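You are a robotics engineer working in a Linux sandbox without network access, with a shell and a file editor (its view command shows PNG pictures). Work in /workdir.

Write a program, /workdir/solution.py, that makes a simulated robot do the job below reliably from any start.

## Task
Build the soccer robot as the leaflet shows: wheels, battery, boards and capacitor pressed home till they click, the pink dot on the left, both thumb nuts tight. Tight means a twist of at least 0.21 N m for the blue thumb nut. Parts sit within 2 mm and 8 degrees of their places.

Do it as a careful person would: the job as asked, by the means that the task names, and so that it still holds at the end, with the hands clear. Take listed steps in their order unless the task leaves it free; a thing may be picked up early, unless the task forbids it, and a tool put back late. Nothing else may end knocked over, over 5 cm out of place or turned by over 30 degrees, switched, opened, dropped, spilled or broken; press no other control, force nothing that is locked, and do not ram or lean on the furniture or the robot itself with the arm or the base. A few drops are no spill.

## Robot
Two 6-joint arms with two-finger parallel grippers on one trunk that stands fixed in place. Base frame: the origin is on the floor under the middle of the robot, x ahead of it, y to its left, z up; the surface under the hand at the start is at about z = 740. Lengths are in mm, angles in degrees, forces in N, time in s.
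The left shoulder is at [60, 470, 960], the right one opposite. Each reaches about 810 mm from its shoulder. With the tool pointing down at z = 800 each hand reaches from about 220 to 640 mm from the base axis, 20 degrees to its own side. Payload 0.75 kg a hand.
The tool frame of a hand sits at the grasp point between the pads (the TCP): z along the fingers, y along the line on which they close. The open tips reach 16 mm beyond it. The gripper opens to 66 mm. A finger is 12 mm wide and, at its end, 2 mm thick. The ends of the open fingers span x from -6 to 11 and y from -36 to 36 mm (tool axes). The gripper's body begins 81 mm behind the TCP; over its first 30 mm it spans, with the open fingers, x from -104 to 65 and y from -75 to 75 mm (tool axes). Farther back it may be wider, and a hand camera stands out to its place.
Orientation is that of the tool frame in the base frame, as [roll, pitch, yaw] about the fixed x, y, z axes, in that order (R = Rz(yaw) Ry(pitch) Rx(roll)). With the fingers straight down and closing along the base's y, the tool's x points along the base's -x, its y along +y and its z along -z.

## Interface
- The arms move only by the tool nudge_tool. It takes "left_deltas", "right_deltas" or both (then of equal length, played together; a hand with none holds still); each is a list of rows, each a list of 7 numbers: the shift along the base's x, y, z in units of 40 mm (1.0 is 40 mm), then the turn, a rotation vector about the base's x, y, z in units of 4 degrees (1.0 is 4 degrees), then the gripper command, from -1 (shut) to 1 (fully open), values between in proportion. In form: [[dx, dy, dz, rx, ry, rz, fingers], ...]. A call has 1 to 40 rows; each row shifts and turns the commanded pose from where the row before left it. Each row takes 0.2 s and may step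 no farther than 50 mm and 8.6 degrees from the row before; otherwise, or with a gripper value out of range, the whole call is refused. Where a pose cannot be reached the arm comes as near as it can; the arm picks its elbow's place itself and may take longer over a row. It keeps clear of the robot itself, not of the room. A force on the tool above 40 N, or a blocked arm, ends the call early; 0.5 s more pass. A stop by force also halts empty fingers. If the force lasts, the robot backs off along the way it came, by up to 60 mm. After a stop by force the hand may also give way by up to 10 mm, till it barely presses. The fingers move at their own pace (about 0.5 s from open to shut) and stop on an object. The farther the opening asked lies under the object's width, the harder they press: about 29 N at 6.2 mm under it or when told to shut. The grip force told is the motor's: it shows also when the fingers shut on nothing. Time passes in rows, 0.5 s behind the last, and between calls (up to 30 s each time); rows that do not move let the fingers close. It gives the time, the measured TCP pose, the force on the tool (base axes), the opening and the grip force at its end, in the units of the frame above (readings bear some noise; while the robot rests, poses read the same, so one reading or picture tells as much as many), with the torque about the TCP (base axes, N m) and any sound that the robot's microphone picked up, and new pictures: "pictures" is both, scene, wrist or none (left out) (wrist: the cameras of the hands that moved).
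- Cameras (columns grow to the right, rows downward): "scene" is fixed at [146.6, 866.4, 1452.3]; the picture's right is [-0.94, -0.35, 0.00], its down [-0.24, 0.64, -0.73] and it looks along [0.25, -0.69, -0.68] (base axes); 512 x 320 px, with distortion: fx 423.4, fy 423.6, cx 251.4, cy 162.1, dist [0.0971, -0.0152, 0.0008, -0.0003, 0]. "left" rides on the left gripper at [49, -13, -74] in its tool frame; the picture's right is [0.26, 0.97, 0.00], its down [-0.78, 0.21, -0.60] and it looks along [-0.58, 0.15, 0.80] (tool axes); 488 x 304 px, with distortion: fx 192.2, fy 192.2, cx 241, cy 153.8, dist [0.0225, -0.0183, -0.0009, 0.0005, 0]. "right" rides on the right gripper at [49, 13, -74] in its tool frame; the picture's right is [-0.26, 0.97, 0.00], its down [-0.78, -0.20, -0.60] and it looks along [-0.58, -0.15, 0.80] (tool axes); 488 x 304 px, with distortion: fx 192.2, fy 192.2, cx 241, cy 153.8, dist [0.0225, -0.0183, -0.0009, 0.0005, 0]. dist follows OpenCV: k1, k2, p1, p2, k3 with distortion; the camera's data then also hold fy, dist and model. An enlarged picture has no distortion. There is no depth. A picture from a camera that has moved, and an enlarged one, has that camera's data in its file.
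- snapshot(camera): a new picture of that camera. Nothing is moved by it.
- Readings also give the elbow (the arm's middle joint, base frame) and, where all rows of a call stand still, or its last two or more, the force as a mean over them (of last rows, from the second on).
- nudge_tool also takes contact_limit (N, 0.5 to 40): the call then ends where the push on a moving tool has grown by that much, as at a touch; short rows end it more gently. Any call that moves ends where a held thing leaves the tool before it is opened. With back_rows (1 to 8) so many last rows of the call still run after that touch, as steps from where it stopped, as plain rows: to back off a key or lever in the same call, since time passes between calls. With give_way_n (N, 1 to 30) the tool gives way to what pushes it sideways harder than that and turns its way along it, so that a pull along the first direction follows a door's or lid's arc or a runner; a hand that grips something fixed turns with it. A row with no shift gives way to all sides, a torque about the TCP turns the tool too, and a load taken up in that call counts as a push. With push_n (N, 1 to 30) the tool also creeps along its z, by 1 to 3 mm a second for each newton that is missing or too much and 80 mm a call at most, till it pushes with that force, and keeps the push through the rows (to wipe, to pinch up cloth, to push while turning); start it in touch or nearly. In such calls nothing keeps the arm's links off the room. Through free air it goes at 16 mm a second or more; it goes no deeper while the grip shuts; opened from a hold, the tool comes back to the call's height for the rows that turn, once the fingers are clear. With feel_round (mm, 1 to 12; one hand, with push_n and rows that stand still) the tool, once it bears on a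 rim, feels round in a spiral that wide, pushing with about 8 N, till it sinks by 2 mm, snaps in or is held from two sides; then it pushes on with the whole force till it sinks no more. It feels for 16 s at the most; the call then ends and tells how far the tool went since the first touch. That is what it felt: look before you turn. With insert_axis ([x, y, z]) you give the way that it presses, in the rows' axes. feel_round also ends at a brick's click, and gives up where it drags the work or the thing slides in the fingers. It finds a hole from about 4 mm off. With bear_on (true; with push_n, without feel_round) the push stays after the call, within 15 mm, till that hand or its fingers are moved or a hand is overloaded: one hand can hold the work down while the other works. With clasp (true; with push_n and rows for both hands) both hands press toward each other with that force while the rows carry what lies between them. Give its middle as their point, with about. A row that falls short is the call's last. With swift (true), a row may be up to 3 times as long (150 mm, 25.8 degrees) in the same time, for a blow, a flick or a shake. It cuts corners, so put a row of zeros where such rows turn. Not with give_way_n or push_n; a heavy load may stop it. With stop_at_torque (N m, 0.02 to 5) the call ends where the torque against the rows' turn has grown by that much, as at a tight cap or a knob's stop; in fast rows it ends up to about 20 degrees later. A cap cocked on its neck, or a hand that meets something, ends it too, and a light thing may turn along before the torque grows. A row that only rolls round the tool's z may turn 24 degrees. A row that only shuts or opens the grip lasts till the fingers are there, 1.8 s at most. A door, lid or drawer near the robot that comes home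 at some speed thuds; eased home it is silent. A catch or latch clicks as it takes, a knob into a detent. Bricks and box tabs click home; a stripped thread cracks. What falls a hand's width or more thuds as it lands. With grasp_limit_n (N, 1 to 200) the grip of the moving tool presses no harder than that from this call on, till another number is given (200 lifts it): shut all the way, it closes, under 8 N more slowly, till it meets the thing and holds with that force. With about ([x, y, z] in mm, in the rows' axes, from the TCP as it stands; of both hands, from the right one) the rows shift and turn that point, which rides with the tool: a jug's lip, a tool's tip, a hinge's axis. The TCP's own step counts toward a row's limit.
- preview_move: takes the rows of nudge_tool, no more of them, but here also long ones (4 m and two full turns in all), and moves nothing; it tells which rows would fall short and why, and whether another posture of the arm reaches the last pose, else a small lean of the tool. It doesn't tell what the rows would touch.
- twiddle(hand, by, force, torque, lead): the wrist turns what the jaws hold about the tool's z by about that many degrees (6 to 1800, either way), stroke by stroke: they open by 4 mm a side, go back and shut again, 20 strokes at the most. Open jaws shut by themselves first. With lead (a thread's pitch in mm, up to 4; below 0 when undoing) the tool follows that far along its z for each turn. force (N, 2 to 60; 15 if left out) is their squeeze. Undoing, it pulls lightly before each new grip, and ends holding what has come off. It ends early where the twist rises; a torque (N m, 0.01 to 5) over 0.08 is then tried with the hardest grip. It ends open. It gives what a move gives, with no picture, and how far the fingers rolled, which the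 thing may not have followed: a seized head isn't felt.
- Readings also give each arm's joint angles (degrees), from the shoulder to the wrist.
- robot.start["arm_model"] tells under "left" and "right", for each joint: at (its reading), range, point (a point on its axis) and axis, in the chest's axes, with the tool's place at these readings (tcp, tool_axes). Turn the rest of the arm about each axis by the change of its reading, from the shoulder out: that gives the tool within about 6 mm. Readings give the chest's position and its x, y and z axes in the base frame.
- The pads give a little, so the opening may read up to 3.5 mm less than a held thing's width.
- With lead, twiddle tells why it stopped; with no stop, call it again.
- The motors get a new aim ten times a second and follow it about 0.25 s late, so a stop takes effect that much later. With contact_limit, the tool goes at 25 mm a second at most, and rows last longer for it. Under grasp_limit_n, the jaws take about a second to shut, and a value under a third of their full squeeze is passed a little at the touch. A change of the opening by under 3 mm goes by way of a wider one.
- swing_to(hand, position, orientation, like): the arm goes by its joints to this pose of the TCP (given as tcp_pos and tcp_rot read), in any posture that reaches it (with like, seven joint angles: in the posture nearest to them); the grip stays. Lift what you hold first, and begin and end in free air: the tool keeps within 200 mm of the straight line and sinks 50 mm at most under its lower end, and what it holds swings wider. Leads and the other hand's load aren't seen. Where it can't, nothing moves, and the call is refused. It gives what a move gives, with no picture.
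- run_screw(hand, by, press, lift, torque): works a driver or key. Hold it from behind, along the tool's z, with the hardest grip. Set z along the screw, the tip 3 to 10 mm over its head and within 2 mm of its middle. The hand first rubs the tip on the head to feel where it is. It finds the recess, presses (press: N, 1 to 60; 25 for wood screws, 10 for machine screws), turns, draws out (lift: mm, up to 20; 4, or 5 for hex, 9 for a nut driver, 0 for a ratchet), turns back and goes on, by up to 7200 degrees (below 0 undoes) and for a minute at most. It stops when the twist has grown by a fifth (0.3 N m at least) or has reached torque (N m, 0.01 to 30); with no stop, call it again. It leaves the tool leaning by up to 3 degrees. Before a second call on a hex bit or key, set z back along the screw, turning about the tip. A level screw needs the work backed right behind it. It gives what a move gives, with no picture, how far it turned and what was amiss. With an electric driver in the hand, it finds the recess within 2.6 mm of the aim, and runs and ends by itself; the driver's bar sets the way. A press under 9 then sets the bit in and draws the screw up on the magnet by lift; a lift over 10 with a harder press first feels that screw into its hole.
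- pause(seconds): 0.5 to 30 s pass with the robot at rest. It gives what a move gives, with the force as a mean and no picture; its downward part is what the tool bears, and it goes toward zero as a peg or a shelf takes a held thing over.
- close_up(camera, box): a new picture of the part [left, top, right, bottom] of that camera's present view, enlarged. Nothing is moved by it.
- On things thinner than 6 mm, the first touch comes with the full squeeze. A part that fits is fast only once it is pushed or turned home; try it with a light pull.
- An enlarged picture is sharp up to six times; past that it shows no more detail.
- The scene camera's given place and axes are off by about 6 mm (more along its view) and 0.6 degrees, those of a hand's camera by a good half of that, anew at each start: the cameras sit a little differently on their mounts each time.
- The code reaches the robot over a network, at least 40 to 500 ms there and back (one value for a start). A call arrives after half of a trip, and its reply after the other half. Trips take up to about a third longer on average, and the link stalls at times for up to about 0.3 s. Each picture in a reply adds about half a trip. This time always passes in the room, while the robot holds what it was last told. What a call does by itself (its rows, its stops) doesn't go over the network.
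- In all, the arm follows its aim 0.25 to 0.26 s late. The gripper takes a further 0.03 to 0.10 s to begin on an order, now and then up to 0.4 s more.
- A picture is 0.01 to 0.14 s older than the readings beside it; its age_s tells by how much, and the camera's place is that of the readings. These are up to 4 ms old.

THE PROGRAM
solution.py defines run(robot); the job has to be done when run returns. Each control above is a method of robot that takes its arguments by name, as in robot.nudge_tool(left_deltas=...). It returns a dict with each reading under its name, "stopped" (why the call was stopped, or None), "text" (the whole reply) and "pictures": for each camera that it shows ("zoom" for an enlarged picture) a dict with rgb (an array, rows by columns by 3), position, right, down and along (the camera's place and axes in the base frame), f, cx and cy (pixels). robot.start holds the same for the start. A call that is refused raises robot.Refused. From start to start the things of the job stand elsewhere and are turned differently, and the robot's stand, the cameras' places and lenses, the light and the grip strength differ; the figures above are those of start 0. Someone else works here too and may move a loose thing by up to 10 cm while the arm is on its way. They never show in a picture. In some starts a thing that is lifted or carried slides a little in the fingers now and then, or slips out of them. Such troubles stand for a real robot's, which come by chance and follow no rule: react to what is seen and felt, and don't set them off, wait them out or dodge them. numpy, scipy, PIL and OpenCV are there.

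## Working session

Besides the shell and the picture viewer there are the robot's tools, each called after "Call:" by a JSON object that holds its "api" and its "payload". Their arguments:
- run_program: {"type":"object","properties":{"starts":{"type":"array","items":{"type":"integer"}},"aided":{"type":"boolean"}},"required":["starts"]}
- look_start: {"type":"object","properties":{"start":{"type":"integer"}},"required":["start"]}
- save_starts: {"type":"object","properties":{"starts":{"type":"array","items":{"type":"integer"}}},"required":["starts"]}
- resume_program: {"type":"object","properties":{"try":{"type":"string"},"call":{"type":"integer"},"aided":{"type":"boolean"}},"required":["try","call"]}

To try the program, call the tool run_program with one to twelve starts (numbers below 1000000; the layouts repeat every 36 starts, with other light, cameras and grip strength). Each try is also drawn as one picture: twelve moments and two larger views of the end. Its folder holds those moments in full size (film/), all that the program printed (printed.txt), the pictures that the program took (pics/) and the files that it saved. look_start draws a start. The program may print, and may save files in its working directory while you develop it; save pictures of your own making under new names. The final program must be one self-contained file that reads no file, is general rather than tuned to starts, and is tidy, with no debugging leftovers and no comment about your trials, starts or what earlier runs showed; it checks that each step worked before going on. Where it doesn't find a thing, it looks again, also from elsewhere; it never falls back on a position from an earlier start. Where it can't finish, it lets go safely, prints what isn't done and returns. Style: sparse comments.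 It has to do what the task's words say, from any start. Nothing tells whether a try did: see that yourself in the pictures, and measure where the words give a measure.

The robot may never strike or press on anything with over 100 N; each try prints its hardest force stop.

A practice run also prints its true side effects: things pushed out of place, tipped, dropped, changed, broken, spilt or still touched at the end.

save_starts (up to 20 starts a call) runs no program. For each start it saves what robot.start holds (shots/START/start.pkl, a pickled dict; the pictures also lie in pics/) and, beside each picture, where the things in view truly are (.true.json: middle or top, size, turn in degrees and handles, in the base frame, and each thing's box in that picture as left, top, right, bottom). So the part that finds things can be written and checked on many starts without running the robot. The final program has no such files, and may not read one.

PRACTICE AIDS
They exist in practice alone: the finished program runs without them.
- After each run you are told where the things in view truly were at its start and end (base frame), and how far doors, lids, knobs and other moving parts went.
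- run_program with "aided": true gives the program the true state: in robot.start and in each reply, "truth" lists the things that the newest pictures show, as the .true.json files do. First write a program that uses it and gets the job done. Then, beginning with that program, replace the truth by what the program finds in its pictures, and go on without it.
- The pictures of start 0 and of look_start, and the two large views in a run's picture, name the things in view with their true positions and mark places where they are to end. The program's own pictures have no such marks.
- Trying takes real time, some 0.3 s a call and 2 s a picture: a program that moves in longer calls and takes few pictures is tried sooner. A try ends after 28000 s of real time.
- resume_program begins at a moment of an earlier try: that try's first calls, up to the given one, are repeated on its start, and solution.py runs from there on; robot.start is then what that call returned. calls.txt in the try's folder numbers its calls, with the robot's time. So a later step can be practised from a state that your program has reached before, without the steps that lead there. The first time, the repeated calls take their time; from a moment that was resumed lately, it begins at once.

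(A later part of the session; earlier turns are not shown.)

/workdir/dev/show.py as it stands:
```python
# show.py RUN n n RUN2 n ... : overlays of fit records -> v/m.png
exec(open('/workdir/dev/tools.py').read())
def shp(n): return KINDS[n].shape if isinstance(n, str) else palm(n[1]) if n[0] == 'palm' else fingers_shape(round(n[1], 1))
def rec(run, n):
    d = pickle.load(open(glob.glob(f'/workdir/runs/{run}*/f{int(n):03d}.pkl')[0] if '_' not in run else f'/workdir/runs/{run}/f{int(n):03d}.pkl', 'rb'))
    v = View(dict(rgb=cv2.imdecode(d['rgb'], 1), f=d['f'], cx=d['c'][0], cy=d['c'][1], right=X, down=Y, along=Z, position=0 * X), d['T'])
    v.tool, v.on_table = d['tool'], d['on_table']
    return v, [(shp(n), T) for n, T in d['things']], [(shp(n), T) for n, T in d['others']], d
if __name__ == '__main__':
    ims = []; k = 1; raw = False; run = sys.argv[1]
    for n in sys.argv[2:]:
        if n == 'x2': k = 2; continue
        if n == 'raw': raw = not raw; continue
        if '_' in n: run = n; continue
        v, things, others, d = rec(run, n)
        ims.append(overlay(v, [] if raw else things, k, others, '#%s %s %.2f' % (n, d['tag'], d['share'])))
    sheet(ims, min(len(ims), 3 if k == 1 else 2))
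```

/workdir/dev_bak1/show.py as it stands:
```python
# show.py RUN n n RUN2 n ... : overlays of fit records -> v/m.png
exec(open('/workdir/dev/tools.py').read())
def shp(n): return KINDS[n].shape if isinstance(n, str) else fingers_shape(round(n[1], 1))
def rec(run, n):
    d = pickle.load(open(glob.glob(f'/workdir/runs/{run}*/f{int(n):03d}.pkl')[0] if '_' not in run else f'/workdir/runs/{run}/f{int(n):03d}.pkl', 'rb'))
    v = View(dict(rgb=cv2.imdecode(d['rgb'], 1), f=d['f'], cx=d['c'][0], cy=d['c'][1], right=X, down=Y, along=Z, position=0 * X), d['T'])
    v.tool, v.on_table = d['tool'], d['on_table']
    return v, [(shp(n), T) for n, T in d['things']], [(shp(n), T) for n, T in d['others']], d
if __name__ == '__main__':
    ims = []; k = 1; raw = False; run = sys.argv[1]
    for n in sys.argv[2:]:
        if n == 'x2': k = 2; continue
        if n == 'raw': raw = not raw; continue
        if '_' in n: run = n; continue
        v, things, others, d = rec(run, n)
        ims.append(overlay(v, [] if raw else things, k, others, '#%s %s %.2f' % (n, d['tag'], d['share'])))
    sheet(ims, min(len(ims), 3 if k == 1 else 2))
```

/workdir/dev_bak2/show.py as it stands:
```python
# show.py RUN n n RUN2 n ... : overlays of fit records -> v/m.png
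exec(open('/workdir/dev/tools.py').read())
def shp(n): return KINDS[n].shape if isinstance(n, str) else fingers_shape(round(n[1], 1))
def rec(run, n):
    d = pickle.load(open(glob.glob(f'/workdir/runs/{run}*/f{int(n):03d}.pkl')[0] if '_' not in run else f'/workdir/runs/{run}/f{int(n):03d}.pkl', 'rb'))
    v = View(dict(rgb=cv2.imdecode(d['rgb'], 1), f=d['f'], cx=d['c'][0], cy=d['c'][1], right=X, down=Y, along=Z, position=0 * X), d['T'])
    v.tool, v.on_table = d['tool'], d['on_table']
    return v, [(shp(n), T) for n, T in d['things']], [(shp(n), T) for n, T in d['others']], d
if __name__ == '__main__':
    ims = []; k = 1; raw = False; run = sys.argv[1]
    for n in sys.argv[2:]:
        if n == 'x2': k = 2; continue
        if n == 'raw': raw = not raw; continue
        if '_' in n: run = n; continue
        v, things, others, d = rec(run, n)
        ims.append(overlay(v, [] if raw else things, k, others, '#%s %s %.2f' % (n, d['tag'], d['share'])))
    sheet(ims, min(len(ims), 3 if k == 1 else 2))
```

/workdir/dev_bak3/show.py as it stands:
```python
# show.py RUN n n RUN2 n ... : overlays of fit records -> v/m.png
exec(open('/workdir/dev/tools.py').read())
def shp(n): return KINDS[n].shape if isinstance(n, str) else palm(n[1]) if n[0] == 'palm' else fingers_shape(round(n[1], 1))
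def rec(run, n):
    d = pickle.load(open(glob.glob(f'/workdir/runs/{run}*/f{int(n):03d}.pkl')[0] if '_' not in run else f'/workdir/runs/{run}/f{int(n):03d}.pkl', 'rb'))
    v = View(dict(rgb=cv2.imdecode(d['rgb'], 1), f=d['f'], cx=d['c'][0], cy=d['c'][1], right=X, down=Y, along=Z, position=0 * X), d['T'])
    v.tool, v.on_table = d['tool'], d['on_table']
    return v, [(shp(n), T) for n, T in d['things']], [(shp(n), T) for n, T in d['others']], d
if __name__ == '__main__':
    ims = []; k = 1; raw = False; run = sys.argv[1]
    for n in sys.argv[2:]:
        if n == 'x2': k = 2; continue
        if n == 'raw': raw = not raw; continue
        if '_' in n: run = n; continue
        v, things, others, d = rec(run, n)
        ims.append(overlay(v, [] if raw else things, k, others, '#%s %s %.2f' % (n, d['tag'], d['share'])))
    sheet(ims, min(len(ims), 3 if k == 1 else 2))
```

```bash
cd /workdir; W=150 ./tl 045_start24 1560 1910 "sight\|near\|watch" | grep -v " news" | head -100; for n in 20 21 22 24 25 28 29 30; do echo $n $(grep -h "keyed" runs/045_start$n/log.txt | tr '\n' ';'); done
```

```text
1562 #262 find 0.54 [-0.3 -1.5 0.1] [-3.7 1.3 0 ] sd 2.0 
1565 #263 find 0.57 [-0.2 0.4 0.3] [1.1 0.8 0 ] sd 0.4 
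1569 gripped capacitor 20.5 22 [-0.9 -0.1 0.7 0 0.4 0 ]
1571 #264 find 0.79 [0.5 0.3 0.3] [1.4 -1.4 -0.5] sd 3.28 
1571 WAY capacitor right 0.0 True None [0 0 -1. 3.7 -0.7 43.6]
1580 #266 find 0.53 [2.4 -1.2 1.4] [-0.9 -0.7 2. ] sd 6.89 
1580 #267 find 0.35 [-0.3 0.1 0.2] [0.4 1.2 -0.8] sd 3.87 
1580 #268 find 0.69 [1.2 -0.3 0.7] [0.8 2.3 0.4] sd 8.42 
1580 aim [-1.3 2.5 -20.5 1.7 7.7 -0.8] [0.8 0.9 1.7 1.9 1.4 11.9]
1591 #270 find 0.73 [0.2 -0.1 -0.1] [-0.1 -0.3 0 ] sd 5.06 
1591 #272 find 0.76 [-4.4 0.6 -3.2] [2. 7.3 -3. ] sd 2.82 
1591 aim [1.6 0 -18.9 -2.5 2.2 2.9] [0.3 0.6 0.5 1.1 0.8 2.2]
1596 #274 find 0.59 [0.2 0 -0.4] [-0.2 -0.9 0.1] sd 5.09 
1596 #275 find 0.44 [0 0.3 -0.9] [0 0.7 1.9] sd 5.66 
1596 #276 find 0.59 [0.3 0 0.5] [0.1 1.3 -0.8] sd 4.37 
1596 #277 find 0.39 [1. 0.2 -0.7] [-0.2 -2.9 -1.2] sd 4.83 
1596 #278 find 0.66 [1.3 -0.1 1.8] [0.9 5. -2.2] sd 6.37 
1596 #279 find 0.35 [0.5 -0.1 0 ] [-0.3 -1.6 -1.3] sd 1.94 
1596 #280 find 0.40 [2.6 -0.5 2.9] [0.6 1.8 5.4] sd 3.74 
1596 #281 find 0.39 [-0.9 0.1 -0.1] [0.3 1.6 -0.2] sd 5.07 
1596 #282 find 0.26 [-6.1 0.7 -1.5] [-0.1 -0.4 0.3] sd 10.19 
1596 #283 find 0.41 [3.5 -0.5 1.3] [-1. -3.4 -0.3] sd 9.88 
1596 #284 find 0.29 [-0.7 0.1 -0.4] [0.1 1. 0 ] sd 5.09 
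1596 #285 find 0.36 [2.6 -0.4 1.2] [0.6 0.2 -0.1] sd 8.85 
1596 #286 find 0.29 [-1.8 0.2 0.2] [0 0.8 -0.1] sd 10.19 
1596 #288 find 0.69 [-1.5 -2.8 1.8] [-0.5 2.4 0.9] sd 2.35 
1596 aim [-0.5 1.7 -13.6 -0.6 -0.4 -0.4] [0.3 0.6 0.5 1. 0.8 2.8]
1605 #290 find 0.60 [1. 0 1.2] [-1.2 -3.5 -0.6] sd 9.76 
1605 #291 find 0.47 [-0.2 0.3 0.1] [-1.5 -6.2 1.3] sd 9.77 
1605 #292 find 0.59 [0.4 0 0.4] [0.2 1.3 -0.8] sd 4.4 
1605 #293 find 0.31 [1. 0 -1.2] [-0.2 -2.4 -0.9] sd 5.38 
1605 #294 find 0.52 [2.5 -0.3 1.9] [1. 5.2 -2.1] sd 6.3 
1605 #295 find 0.27 [0.1 0 -0.2] [0.1 0.1 0.1] sd 2.27 
1605 #296 find 0.24 [0.5 -0.1 0.3] [0 -0.1 1.7] sd 2.58 
1605 #297 find 0.27 [-0.2 0.1 0 ] [0.2 0.4 0 ] sd 5.1 
1605 #298 find 0.38 [-6.4 0.7 -3.1] [-0.6 -2.7 0.8] sd 8.24 
1605 #299 find 0.41 [0.8 -0.2 0.1] [-0.5 -2.5 0.4] sd 5.04 
1605 #300 find 0.26 [0 0 0.2] [0 0.4 0 ] sd 5.1 
1605 #301 find 0.36 [3.4 -0.6 2.4] [0.8 0.9 -0.3] sd 10.18 
1605 #302 find 0.37 [1.2 -0.3 0.2] [-1.3 -6.3 1. ] sd 9.35 
1605 #304 find 0.74 [-2.2 -1.8 1.1] [0.5 3.5 0 ] sd 2.79 
1605 aim [0.6 -0.5 -20.7 0 1.5 1.4] [0.3 0.7 0.5 1.4 0.9 2.6]
1610 #306 find 0.59 [0 0.1 0.1] [-0.3 -0.3 0 ] sd 5.1 
1610 #307 find 0.42 [-1.1 0.3 -1.2] [0 -0.5 0.2] sd 8.29 
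1610 #308 find 0.57 [0.4 -0.1 0.6] [0.1 0.2 0.2] sd 4.32 
1610 #309 find 0.30 [0 -0.1 0 ] [-0.2 -0.5 0.3] sd 3.24 
1610 #310 find 0.64 [2.4 -0.4 0.6] [1.2 6.1 -0.8] sd 6.74 
1610 #311 find 0.32 [1.5 -0.1 0.2] [0.2 0.6 -1.2] sd 2.32 
1610 #312 find 0.33 [3.4 -0.4 3. ] [1.1 4.9 0.8] sd 4.48 
1610 #313 find 0.29 [-0.1 0 -0.1] [0.1 0.1 0 ] sd 5.1 
1610 #314 find 0.56 [-7.3 0.8 -2. ] [-1. -6.1 2.3] sd 9.15 
1610 #315 find 0.44 [0.8 -0.2 0.2] [-0.4 -2. 0.2] sd 5.05 
1610 #316 find 0.22 [-0.5 0.1 -0.4] [0 -0.3 0 ] sd 5.1 
1610 #317 find 0.42 [2. -0.4 2.6] [1.3 3.4 -1.5] sd 9.86 
1610 #318 find 0.32 [-2.5 0.5 -1.1] [-1.2 -3.8 -0.6] sd 9.81 
1610 #320 find 0.71 [0.1 -1.6 -2.2] [0 1.5 0.1] sd 2.64 
1610 aim [-0.5 0.5 -13.8 -0.9 0.4 0.2] [0.3 0.6 0.4 1. 0.8 2.7]
1619 down 9.8 11.4 [0.4 -0.4 0 -0.6 0.7 0 ] [3. 3. -3.1] 
1620 down 7.3 9.3 [-0.1 0.1 0 -0.9 0.7 0 ] [12.5 18.1 0.8] 
1621 down 4.8 9.3 [-0.2 0 0 -1.1 0.7 0.1] [12.7 17.5 2.4] 
1627 rocked 5.6 [-0.2 -2. 0 -0.2 0 0.1] [-9.1 -12.5 -1. ] 
1628 down 2.3 5.3 [-0.2 -1.9 0 -0.2 0 0 ] [-2.2 0.6 6.8] 
1629 down 0.8 4.7 [-0.3 -1.6 0 -0.2 -0.1 -0.2] [5.2 9.3 9.7] 
1629 #322 find 0.63 [0.6 -0.1 -0.1] [-0.3 -1.6 0.1] sd 10.11 
1629 #324 find 0.70 [-1.8 -2.5 -2.1] [-0.1 1.5 6.2] sd 4.39 
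1629 aim [-1.8 -3.1 0 -0.3 0 -5.4] [0.6 0.8 0.9 1.5 1.3 5.4]
1629 left 5.5 [-1.8 -3.2 0 -0.3 0 -5.4] [5.2 9.3 9.7] 
1633 down 3.0 5.3 [-1.1 -3. 0 0 -0.2 -0.4] [0 1. 2.3] 
1635 down 0.8 4.9 [-1.3 -3.2 0 -0.2 -0.2 -0.3] [11.6 16.9 13. ] 
1640 rocked 10.0 [-0.9 -3.1 0 -0.9 0.5 -0.2] [9.1 11.3 -2. ] 
1642 down 5.5 8.4 [-1.1 -2.7 0 -0.9 0.4 -0.2] [13.8 20.3 -0.4] 
1643 down 3.9 8.6 [-1.2 -2.7 0 -1.1 0.7 -0.1] [3.3 4.2 -2.8] 
1645 down 2.1 7.7 [-0.9 -2.5 0 -1.4 1. -0.1] [14.7 21.7 1.2] 
1647 down 1.2 7.8 [-0.8 -2.3 0 -1.8 1.3 0 ] [16.3 21.4 0.5] 
1649 down -0.7 6.4 [-0.8 -2.5 0 -2.1 1.5 -0.1] [12.3 18.1 -1.2] 
1650 down -2.1 6.5 [-0.8 -2.5 0 -2.5 1.9 0 ] [4.2 6.9 -2.5] 
1650 #326 find 0.75 [0 0 -0.3] [-0.2 -0.8 0 ] sd 5.08 
1650 #328 find 0.63 [-0.2 0.3 -0.5] [-0.2 0 1.2] sd 3.15 
1650 aim [-0.6 -2.5 0 -2.4 2.1 -0.5] [0.5 0.7 0.8 1.1 1.1 3.7]
1650 left 6.6 [-1.4 -3.4 0 -2.4 2.1 -0.5] [4.2 6.9 -2.5] 
1657 #330 find 0.59 [1. -0.2 1.6] [-1.1 -3.7 0.2] sd 9.62 
1657 #331 find 0.53 [-2.4 0.3 0.5] [-1.4 -1.6 2.7] sd 6.35 
1657 #332 find 0.64 [0.6 0 0.6] [0.9 1.9 1. ] sd 8.35 
1657 #333 find 0.52 [-0.2 0.1 -0.3] [0.2 0.3 -0.7] sd 2.72 
1657 #334 find 0.57 [2. -0.5 2. ] [1.9 6.4 -0.3] sd 6.69 
1657 #335 find 0.42 [2.8 -0.9 1.3] [0.1 0.7 0 ] sd 2.44 
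1657 #336 find 0.82 [6.1 -1.5 4.1] [0.6 1.7 0.1] sd 3.48 
1657 #337 find 0.51 [5.1 -1.1 1.2] [0.1 -1.4 0.2] sd 10.12 
1657 #338 find 0.33 [-6.5 1.6 -2.3] [-0.1 -0.9 0.2] sd 10.14 
1657 #339 find 0.44 [0 0.1 -0.3] [0 0.8 0 ] sd 10.17 
1657 #340 find 0.20 [0.5 -0.2 0.8] [0.8 2.6 -0.2] sd 10.02 
1657 #341 find 0.25 [-0.2 0.1 0.1] [0.5 1.2 -0.1] sd 5.09 
1657 #342 find 0.58 [-2.5 0.8 -1. ] [-0.8 -2.1 -0.1] sd 10.04 
1657 #344 find 0.65 [-2.9 -1.6 -0.2] [1.4 3.3 -3.5] sd 3.55 
1657 aim [-2.3 -2.4 -18.2 -2.3 3.8 7.3] [0.7 1.1 0.9 1.4 0.9 3.1]
1663 #346 find 0.63 [0 0.1 0.4] [-0.3 -0.6 0 ] sd 5.09 
1663 #348 find 0.61 [-0.7 -0.4 -1.9] [-0.1 2. -4.5] sd 3.54 
1663 aim [-0.2 -0.4 -9.8 -0.4 -0.3 4.2] [0.3 0.6 0.5 1.1 0.9 3.3]
1670 down 8.5 10.2 [0.3 0.4 0 0.1 -0.3 0 ] [-9.5 -11.5 4.6] 
1671 down 6.0 9.8 [-0.6 -0.7 0 -0.1 0.2 0.1] [10.4 13.1 13.1] 
20 1731 keyed 225 125.2 18.9;
21 1613 keyed 102 84.9 33.1;
22 1641 keyed 21 123.0 26.2;
24 1552 keyed 351 167.9 26.1;1792 keyed 3 161.3 58.2;
25 1577 keyed 6 3.0 -18.5;
28 1486 keyed 6 7.7 -36.7;
29 1515 keyed 129 86.8 21.6;
30 1656 keyed 309 133.5 63.3;
```

```bash
cd /workdir; ./py dev/show.py 045_start28 275 276 280 282 297 299 301 341 343 ; cp v/m.png v/a.png; ./py dev/show.py 045_start24 263 264 268 270 272 288 304 324 336; cp v/m.png v/b.png; W=150 ./tl 045_start24 1671 1910 "sight\|near\|watch\|find" | grep -v " news" | head -50;  W=150 ./tl 045_start28 1657 2460 "sight\|near\|watch\|find" | grep "left\|WAY\|TROUB\|push\|keyed\|SAVED\|gripped\|taken" | head -60
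```

```text
1671 down 6.0 9.8 [-0.6 -0.7 0 -0.1 0.2 0.1] [10.4 13.1 13.1] 
1676 rocked 12.5 [-0.1 -0.9 0 -0.5 0.3 -0.3] [11.1 13.6 0.6] 
1677 down 8.0 10.3 [0.4 0 0 -0.4 0.3 -0.1] [14.3 19.2 0.6] 
1679 down 5.8 10.4 [-0.1 0.1 0 -0.5 0.5 0.1] [13.5 18.4 0.7] 
1680 down 3.9 10.5 [-0.4 -0.3 0 -0.7 0.6 0.1] [10.3 12.9 0.6] 
1682 down 2.0 10.4 [-0.1 -0.8 0 -1.3 0.8 -0.3] [13.1 16.6 4. ] 
1682 aim [-0.6 -0.8 -7.8 0.4 11.3 0.1] [0.4 0.6 0.6 1.2 1.3 4.4]
1682 left 16.4 [-5. -0.6 0 0.4 11.3 0.1] [13.1 16.6 4. ] 
1689 TROUBLE the capacitor has between the fingers
1696 WAY capacitor right 14.1 False None [-0.3 0 -1. 6.6 -2.6 35.8]
1720 down 9.5 10.2 [0.7 0.4 0 0.2 -0.1 0 ] [-5.4 1.1 3.4] 
1721 down 7.0 9.8 [0.1 0.8 0 0.1 0 -0.1] [-8.7 1.4 8.7] 
1723 down 5.3 9.3 [-1.2 1.1 0 0.2 0.3 0 ] [2. -2.2 13.9] 
1730 WAY capacitor right 0.0 True None [0 0 -1. 2.9 -0.8 44.6]
1733 TROUBLE the capacitor is not where it was
1747 refound capacitor 2 (array([416.4, -596.2, 750.1]), np.float64(0.74), array([-1., 0., -0.]))
1792 studied capacitor 4 0.63 0.71 [-0.9 0.5 1.2 -1.5 -1.1 0.6]
1792 keyed 3 161.3 58.2
1792 WAY capacitor right 3.7 True None [0.9 0 -0.5 -8.9 0 37.7]
1808 gripped capacitor 20.5 22 [0.5 -0.2 0.6 -0.1 0.1 -0.1]
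1811 WAY capacitor right 1.8 True None [0.9 0 -0.5 -8.7 0.3 37.5]
1826 aim [-1.9 -1.8 -18.7 0.8 3.8 3.1] [1.7 1. 1.9 2. 2.7 13.5]
1836 aim [0 -2.2 -18.5 1.3 -0.7 2.5] [0.3 0.4 0.5 0.7 0.6 3. ]
1840 aim [1. 1.2 -8. 0.4 0.6 1.1] [0.3 0.5 0.5 0.8 0.8 3.4]
1846 down 9.0 8.6 [0.4 0 0 0.2 -0.1 -0.1] [-4.3 -7.4 3.2] 
1847 down 6.1 6.8 [-0.9 0.3 0 0 0 0 ] [-3.5 -7.5 3.6] 
1848 down 3.6 6.7 [-1.2 -0.1 0 -0.4 0.3 0.3] [-0.8 1.3 4.4] 
1850 down 2.2 6.2 [-0.8 0.1 0 -0.2 0.4 0.1] [2.2 2.1 6.4] 
1855 rocked 4.7 [0 -0.1 0 -0.2 0.2 -0.1] [1.8 4.3 4.8] 
1856 down 0.2 4.6 [0 -0.1 0 -0.3 0.4 0.2] [-0.7 -9.6 5.8] 
1856 aim [0.9 1.4 0 -0.3 -1.4 -1.9] [0.4 0.5 0.5 0.8 0.8 4.1]
1856 left 5.2 [1.4 1.3 0 -0.3 -1.4 -1.9] [-0.7 -9.6 5.8] 
1859 down 2.7 4.8 [1.1 0.7 0 0 0.2 -0.2] [-3.9 -12.6 6.1] 
1860 down 0.3 4.8 [0.7 -0.1 0 -0.3 0.3 -0.1] [-5.9 -10.4 7.3] 
1862 down -1.7 4.7 [0.5 -0.3 0 -0.2 0.4 -0.2] [-6.4 -9.5 8.9] 
1868 rocked 3.9 [-1.3 -1.2 0 -0.5 0.7 -0.2] [1.8 2.8 7.4] 
1869 down -2.6 3.8 [-1.3 -1.2 0 -0.4 0.8 -0.2] [-3.6 -8.2 8.6] 
1869 aim [0.9 1.2 0 -0.3 -1.8 -3.7] [0.4 0.5 0.5 0.8 0.8 4. ]
1869 left 4.0 [1.6 1.1 0 -0.3 -1.8 -3.7] [-3.6 -8.2 8.6] 
1872 down 1.5 4.0 [1.4 0.3 0 0.1 0 0 ] [-5. -12.7 6.7] 
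1874 down -0.5 3.9 [-0.7 0.2 0 0 0.4 0.2] [-7.1 -14.9 10 ] 
1875 down -2.6 3.5 [-2.5 0.5 0 -0.1 0.5 0.3] [-5.5 -9.8 9.2] 
1877 down -4 3.5 [-2.7 0.5 0 -0.1 0.6 0.3] [-1.8 -7. 10.5] 
1882 rocked 2.3 [-3.3 1. 0 -0.2 0.8 0.2] [2.9 -2.1 7.4] 
1883 down -4 2.2 [-3.3 0.9 0 -0.1 0.8 0.2] [-0.8 -11.7 8.7] 
1883 aim [-0.6 2.1 0 -0.2 -5.3 0.7] [0.4 0.5 0.5 0.9 0.9 5.9]
1883 left 2.1 [1.5 2. 0 -0.2 -5.3 0.7] [-0.8 -11.7 8.7] 
1886 push 6 [-0.2 1.6 -3.5 -0.5 -1.1 0.5] [-2. -0.5 21.9] None
1888 push 9 [0 1.7 -3.8 -0.5 -1. 0.6] [-1.3 -6.2 23.3] None
1890 push 12 [-0.1 1.6 -3.8 -0.6 -0.9 0.5] [-1. -6. 27.1] None
1659 left 8.8 [-0.4 -2.3 0 -0.3 -0.9 -0.2] [2.5 4.4 6.6] 
1676 left 9.2 [-0.5 1.3 0 1.4 0.3 -1.3] [-7.1 -10.7 6.6] 
1700 left 8.6 [-1.1 -0.2 0 1.3 0 -2. ] [-3.1 -1.3 6.8] 
1714 left 7.9 [-2. 0.2 0 0.2 1.5 -2.7] [4.6 6.2 9.1] 
1741 left 7.7 [-1. -2.1 0 -0.2 0.1 0.3] [4.1 6.3 9.3] 
1755 left 7.3 [-0.9 -0.8 0 -1.2 0.8 0.4] [4. 4.6 9.2] 
1780 left 7.6 [-0.9 -0.5 0 -0.5 0.4 2.4] [3.2 2.4 7.5] 
1794 left 7.7 [-1.7 -1.3 0 -0.9 0.7 -0.1] [6. 3.4 10.2] 
1818 left 7.8 [0.2 -0.5 0 -0.7 0.4 0.9] [-0.8 -1. 6.7] 
1831 left 8.1 [-0.5 -2. 0 -0.6 0.4 -0.2] [1.6 2.1 8.2] 
1836 TROUBLE the capacitor does not go in
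1836 WAY capacitor right 10.7 True None [0.1 0.6 -0.8 -1.3 -8.5 39.7]
1877 left 9.3 [-0.4 -0.7 0 0 -0.3 0.5] [1.5 2.6 6.8] 
1891 left 8.3 [-1.8 -5.4 0 -7.4 1.4 -0.3] [1.7 2.9 8.3] 
1913 left 7.9 [1. 1.5 0 8. -3.7 1.9] [-2.8 -2.2 8.9] 
1935 left 8.7 [-1.1 -1. 0 -0.7 0 0.8] [6.7 6.7 8.6] 
1948 left 9.0 [-0.6 -1.4 0 -1.1 0.4 0.5] [1.5 3.2 10 ] 
1979 left 9.0 [-1.9 -2.9 0 -1.1 0.9 0.4] [2.3 1.2 10.2] 
1992 left 9.2 [-1.6 -2.1 0 -1. 1.9 3.3] [3. 3.4 10.1] 
2015 left 8.9 [-1.3 -2.4 0 -1.7 -1.1 -2.5] [-0.3 -3.1 6.2] 
2029 left 9.0 [-1.7 -0.8 0 -1.3 1.3 -5. ] [-5.6 -9.1 6.1] 
2034 TROUBLE the capacitor does not go in
2034 WAY capacitor right 12.2 True None [0.3 0.6 -0.8 -3.1 -6.9 40.1]
2095 left 9.3 [1.4 -5.1 0 -2.8 -0.3 -0.4] [-1. -0.7 7.7] 
2112 left 7.2 [-0.1 -3.6 0 -5.6 1.3 -1.1] [-8.4 -10.1 7.1] 
2128 left 7.3 [-0.5 -4.2 0 -4.2 0.9 -0.9] [1.7 1.1 7.7] 
2167 left 8.2 [-0.2 0.2 0 -1.8 -0.2 0.3] [9.2 9.7 -2.3] 
2184 left 8.5 [0.1 0.1 0 -0.8 0.3 0 ] [9.2 9.6 -2.3] 
2189 TROUBLE the capacitor has between the fingers
2189 WAY capacitor right 20.8 True None [0 0.6 -0.8 -0.8 -7. 38.9]
2230 left 8.1 [-1. -1. 0 -1.4 0.7 -0.4] [-3.8 -4.1 4.6] 
2240 left 8.0 [-0.8 -0.7 0 -0.1 0.2 0.2] [4.8 3.5 6.7] 
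2267 left 6.7 [-0.4 3.9 0 4.6 0.1 1.5] [3.4 1.8 7. ] 
2281 left 4.3 [0.6 0 0 5.4 -0.9 3.5] [0 -3.8 8.8] 
2295 left 3.4 [-0.3 1.1 0 5.4 1.2 1.9] [-4.2 -4.6 7.9] 
2298 push 6 [0.3 -0.4 -2. 0.3 0.5 -0.5] [-2. -2.3 16.7] None
2299 push 9 [0.2 -0.5 -2.1 0.2 0.7 -0.7] [-3. -4.6 19.6] None
2301 push 12 [0.3 -0.1 -2. 0 1.3 -1.1] [1.9 0.9 18.8] None
2303 push 15 [-0.1 0 -2.1 0 1.5 -1.1] [1.4 1.9 23.1] None
2304 push 18 [-0.1 0.1 -2. -0.1 1.6 -1.1] [-1.7 -0.4 25.1] None
2306 push 21 [-0.2 0.2 -1.9 0 1.6 -1.1] [2.1 0.6 27.5] None
2307 push 24 [-0.4 0.3 -1.7 0.1 1.8 -1.1] [3.3 1.8 32.1] None
2315 TROUBLE the capacitor has between the fingers
2317 WAY capacitor right 14.7 None left [-0.1 0.8 -0.5 1.2 -8.7 37.9]
2347 taken 20.5 22 [0.1 1.4 -0.4 0.2 -0.2 0.2]
2358 WAY capacitor left 6.3 None right [0.4 0.3 0.9 -2.5 -2.2 10.8]
2384 taken 20.5 22 [0.6 -0.8 -0.9 0 -0.2 0.3]
2397 WAY capacitor right 1.2 True None [-0.2 0.5 -0.9 0.9 -2.3 43.4]
2435 left 2.4 [0.6 0.2 0 0.7 -0.2 0 ] [-8.8 -10.9 5.7] 
2438 push 6 [0.4 -0.2 -0.1 0.1 -0.3 0.1] [-1.9 -3.6 11.4] heard: snap None
2445 SAVED 9 call 1197 min 83 cpu 318 rss 557
```

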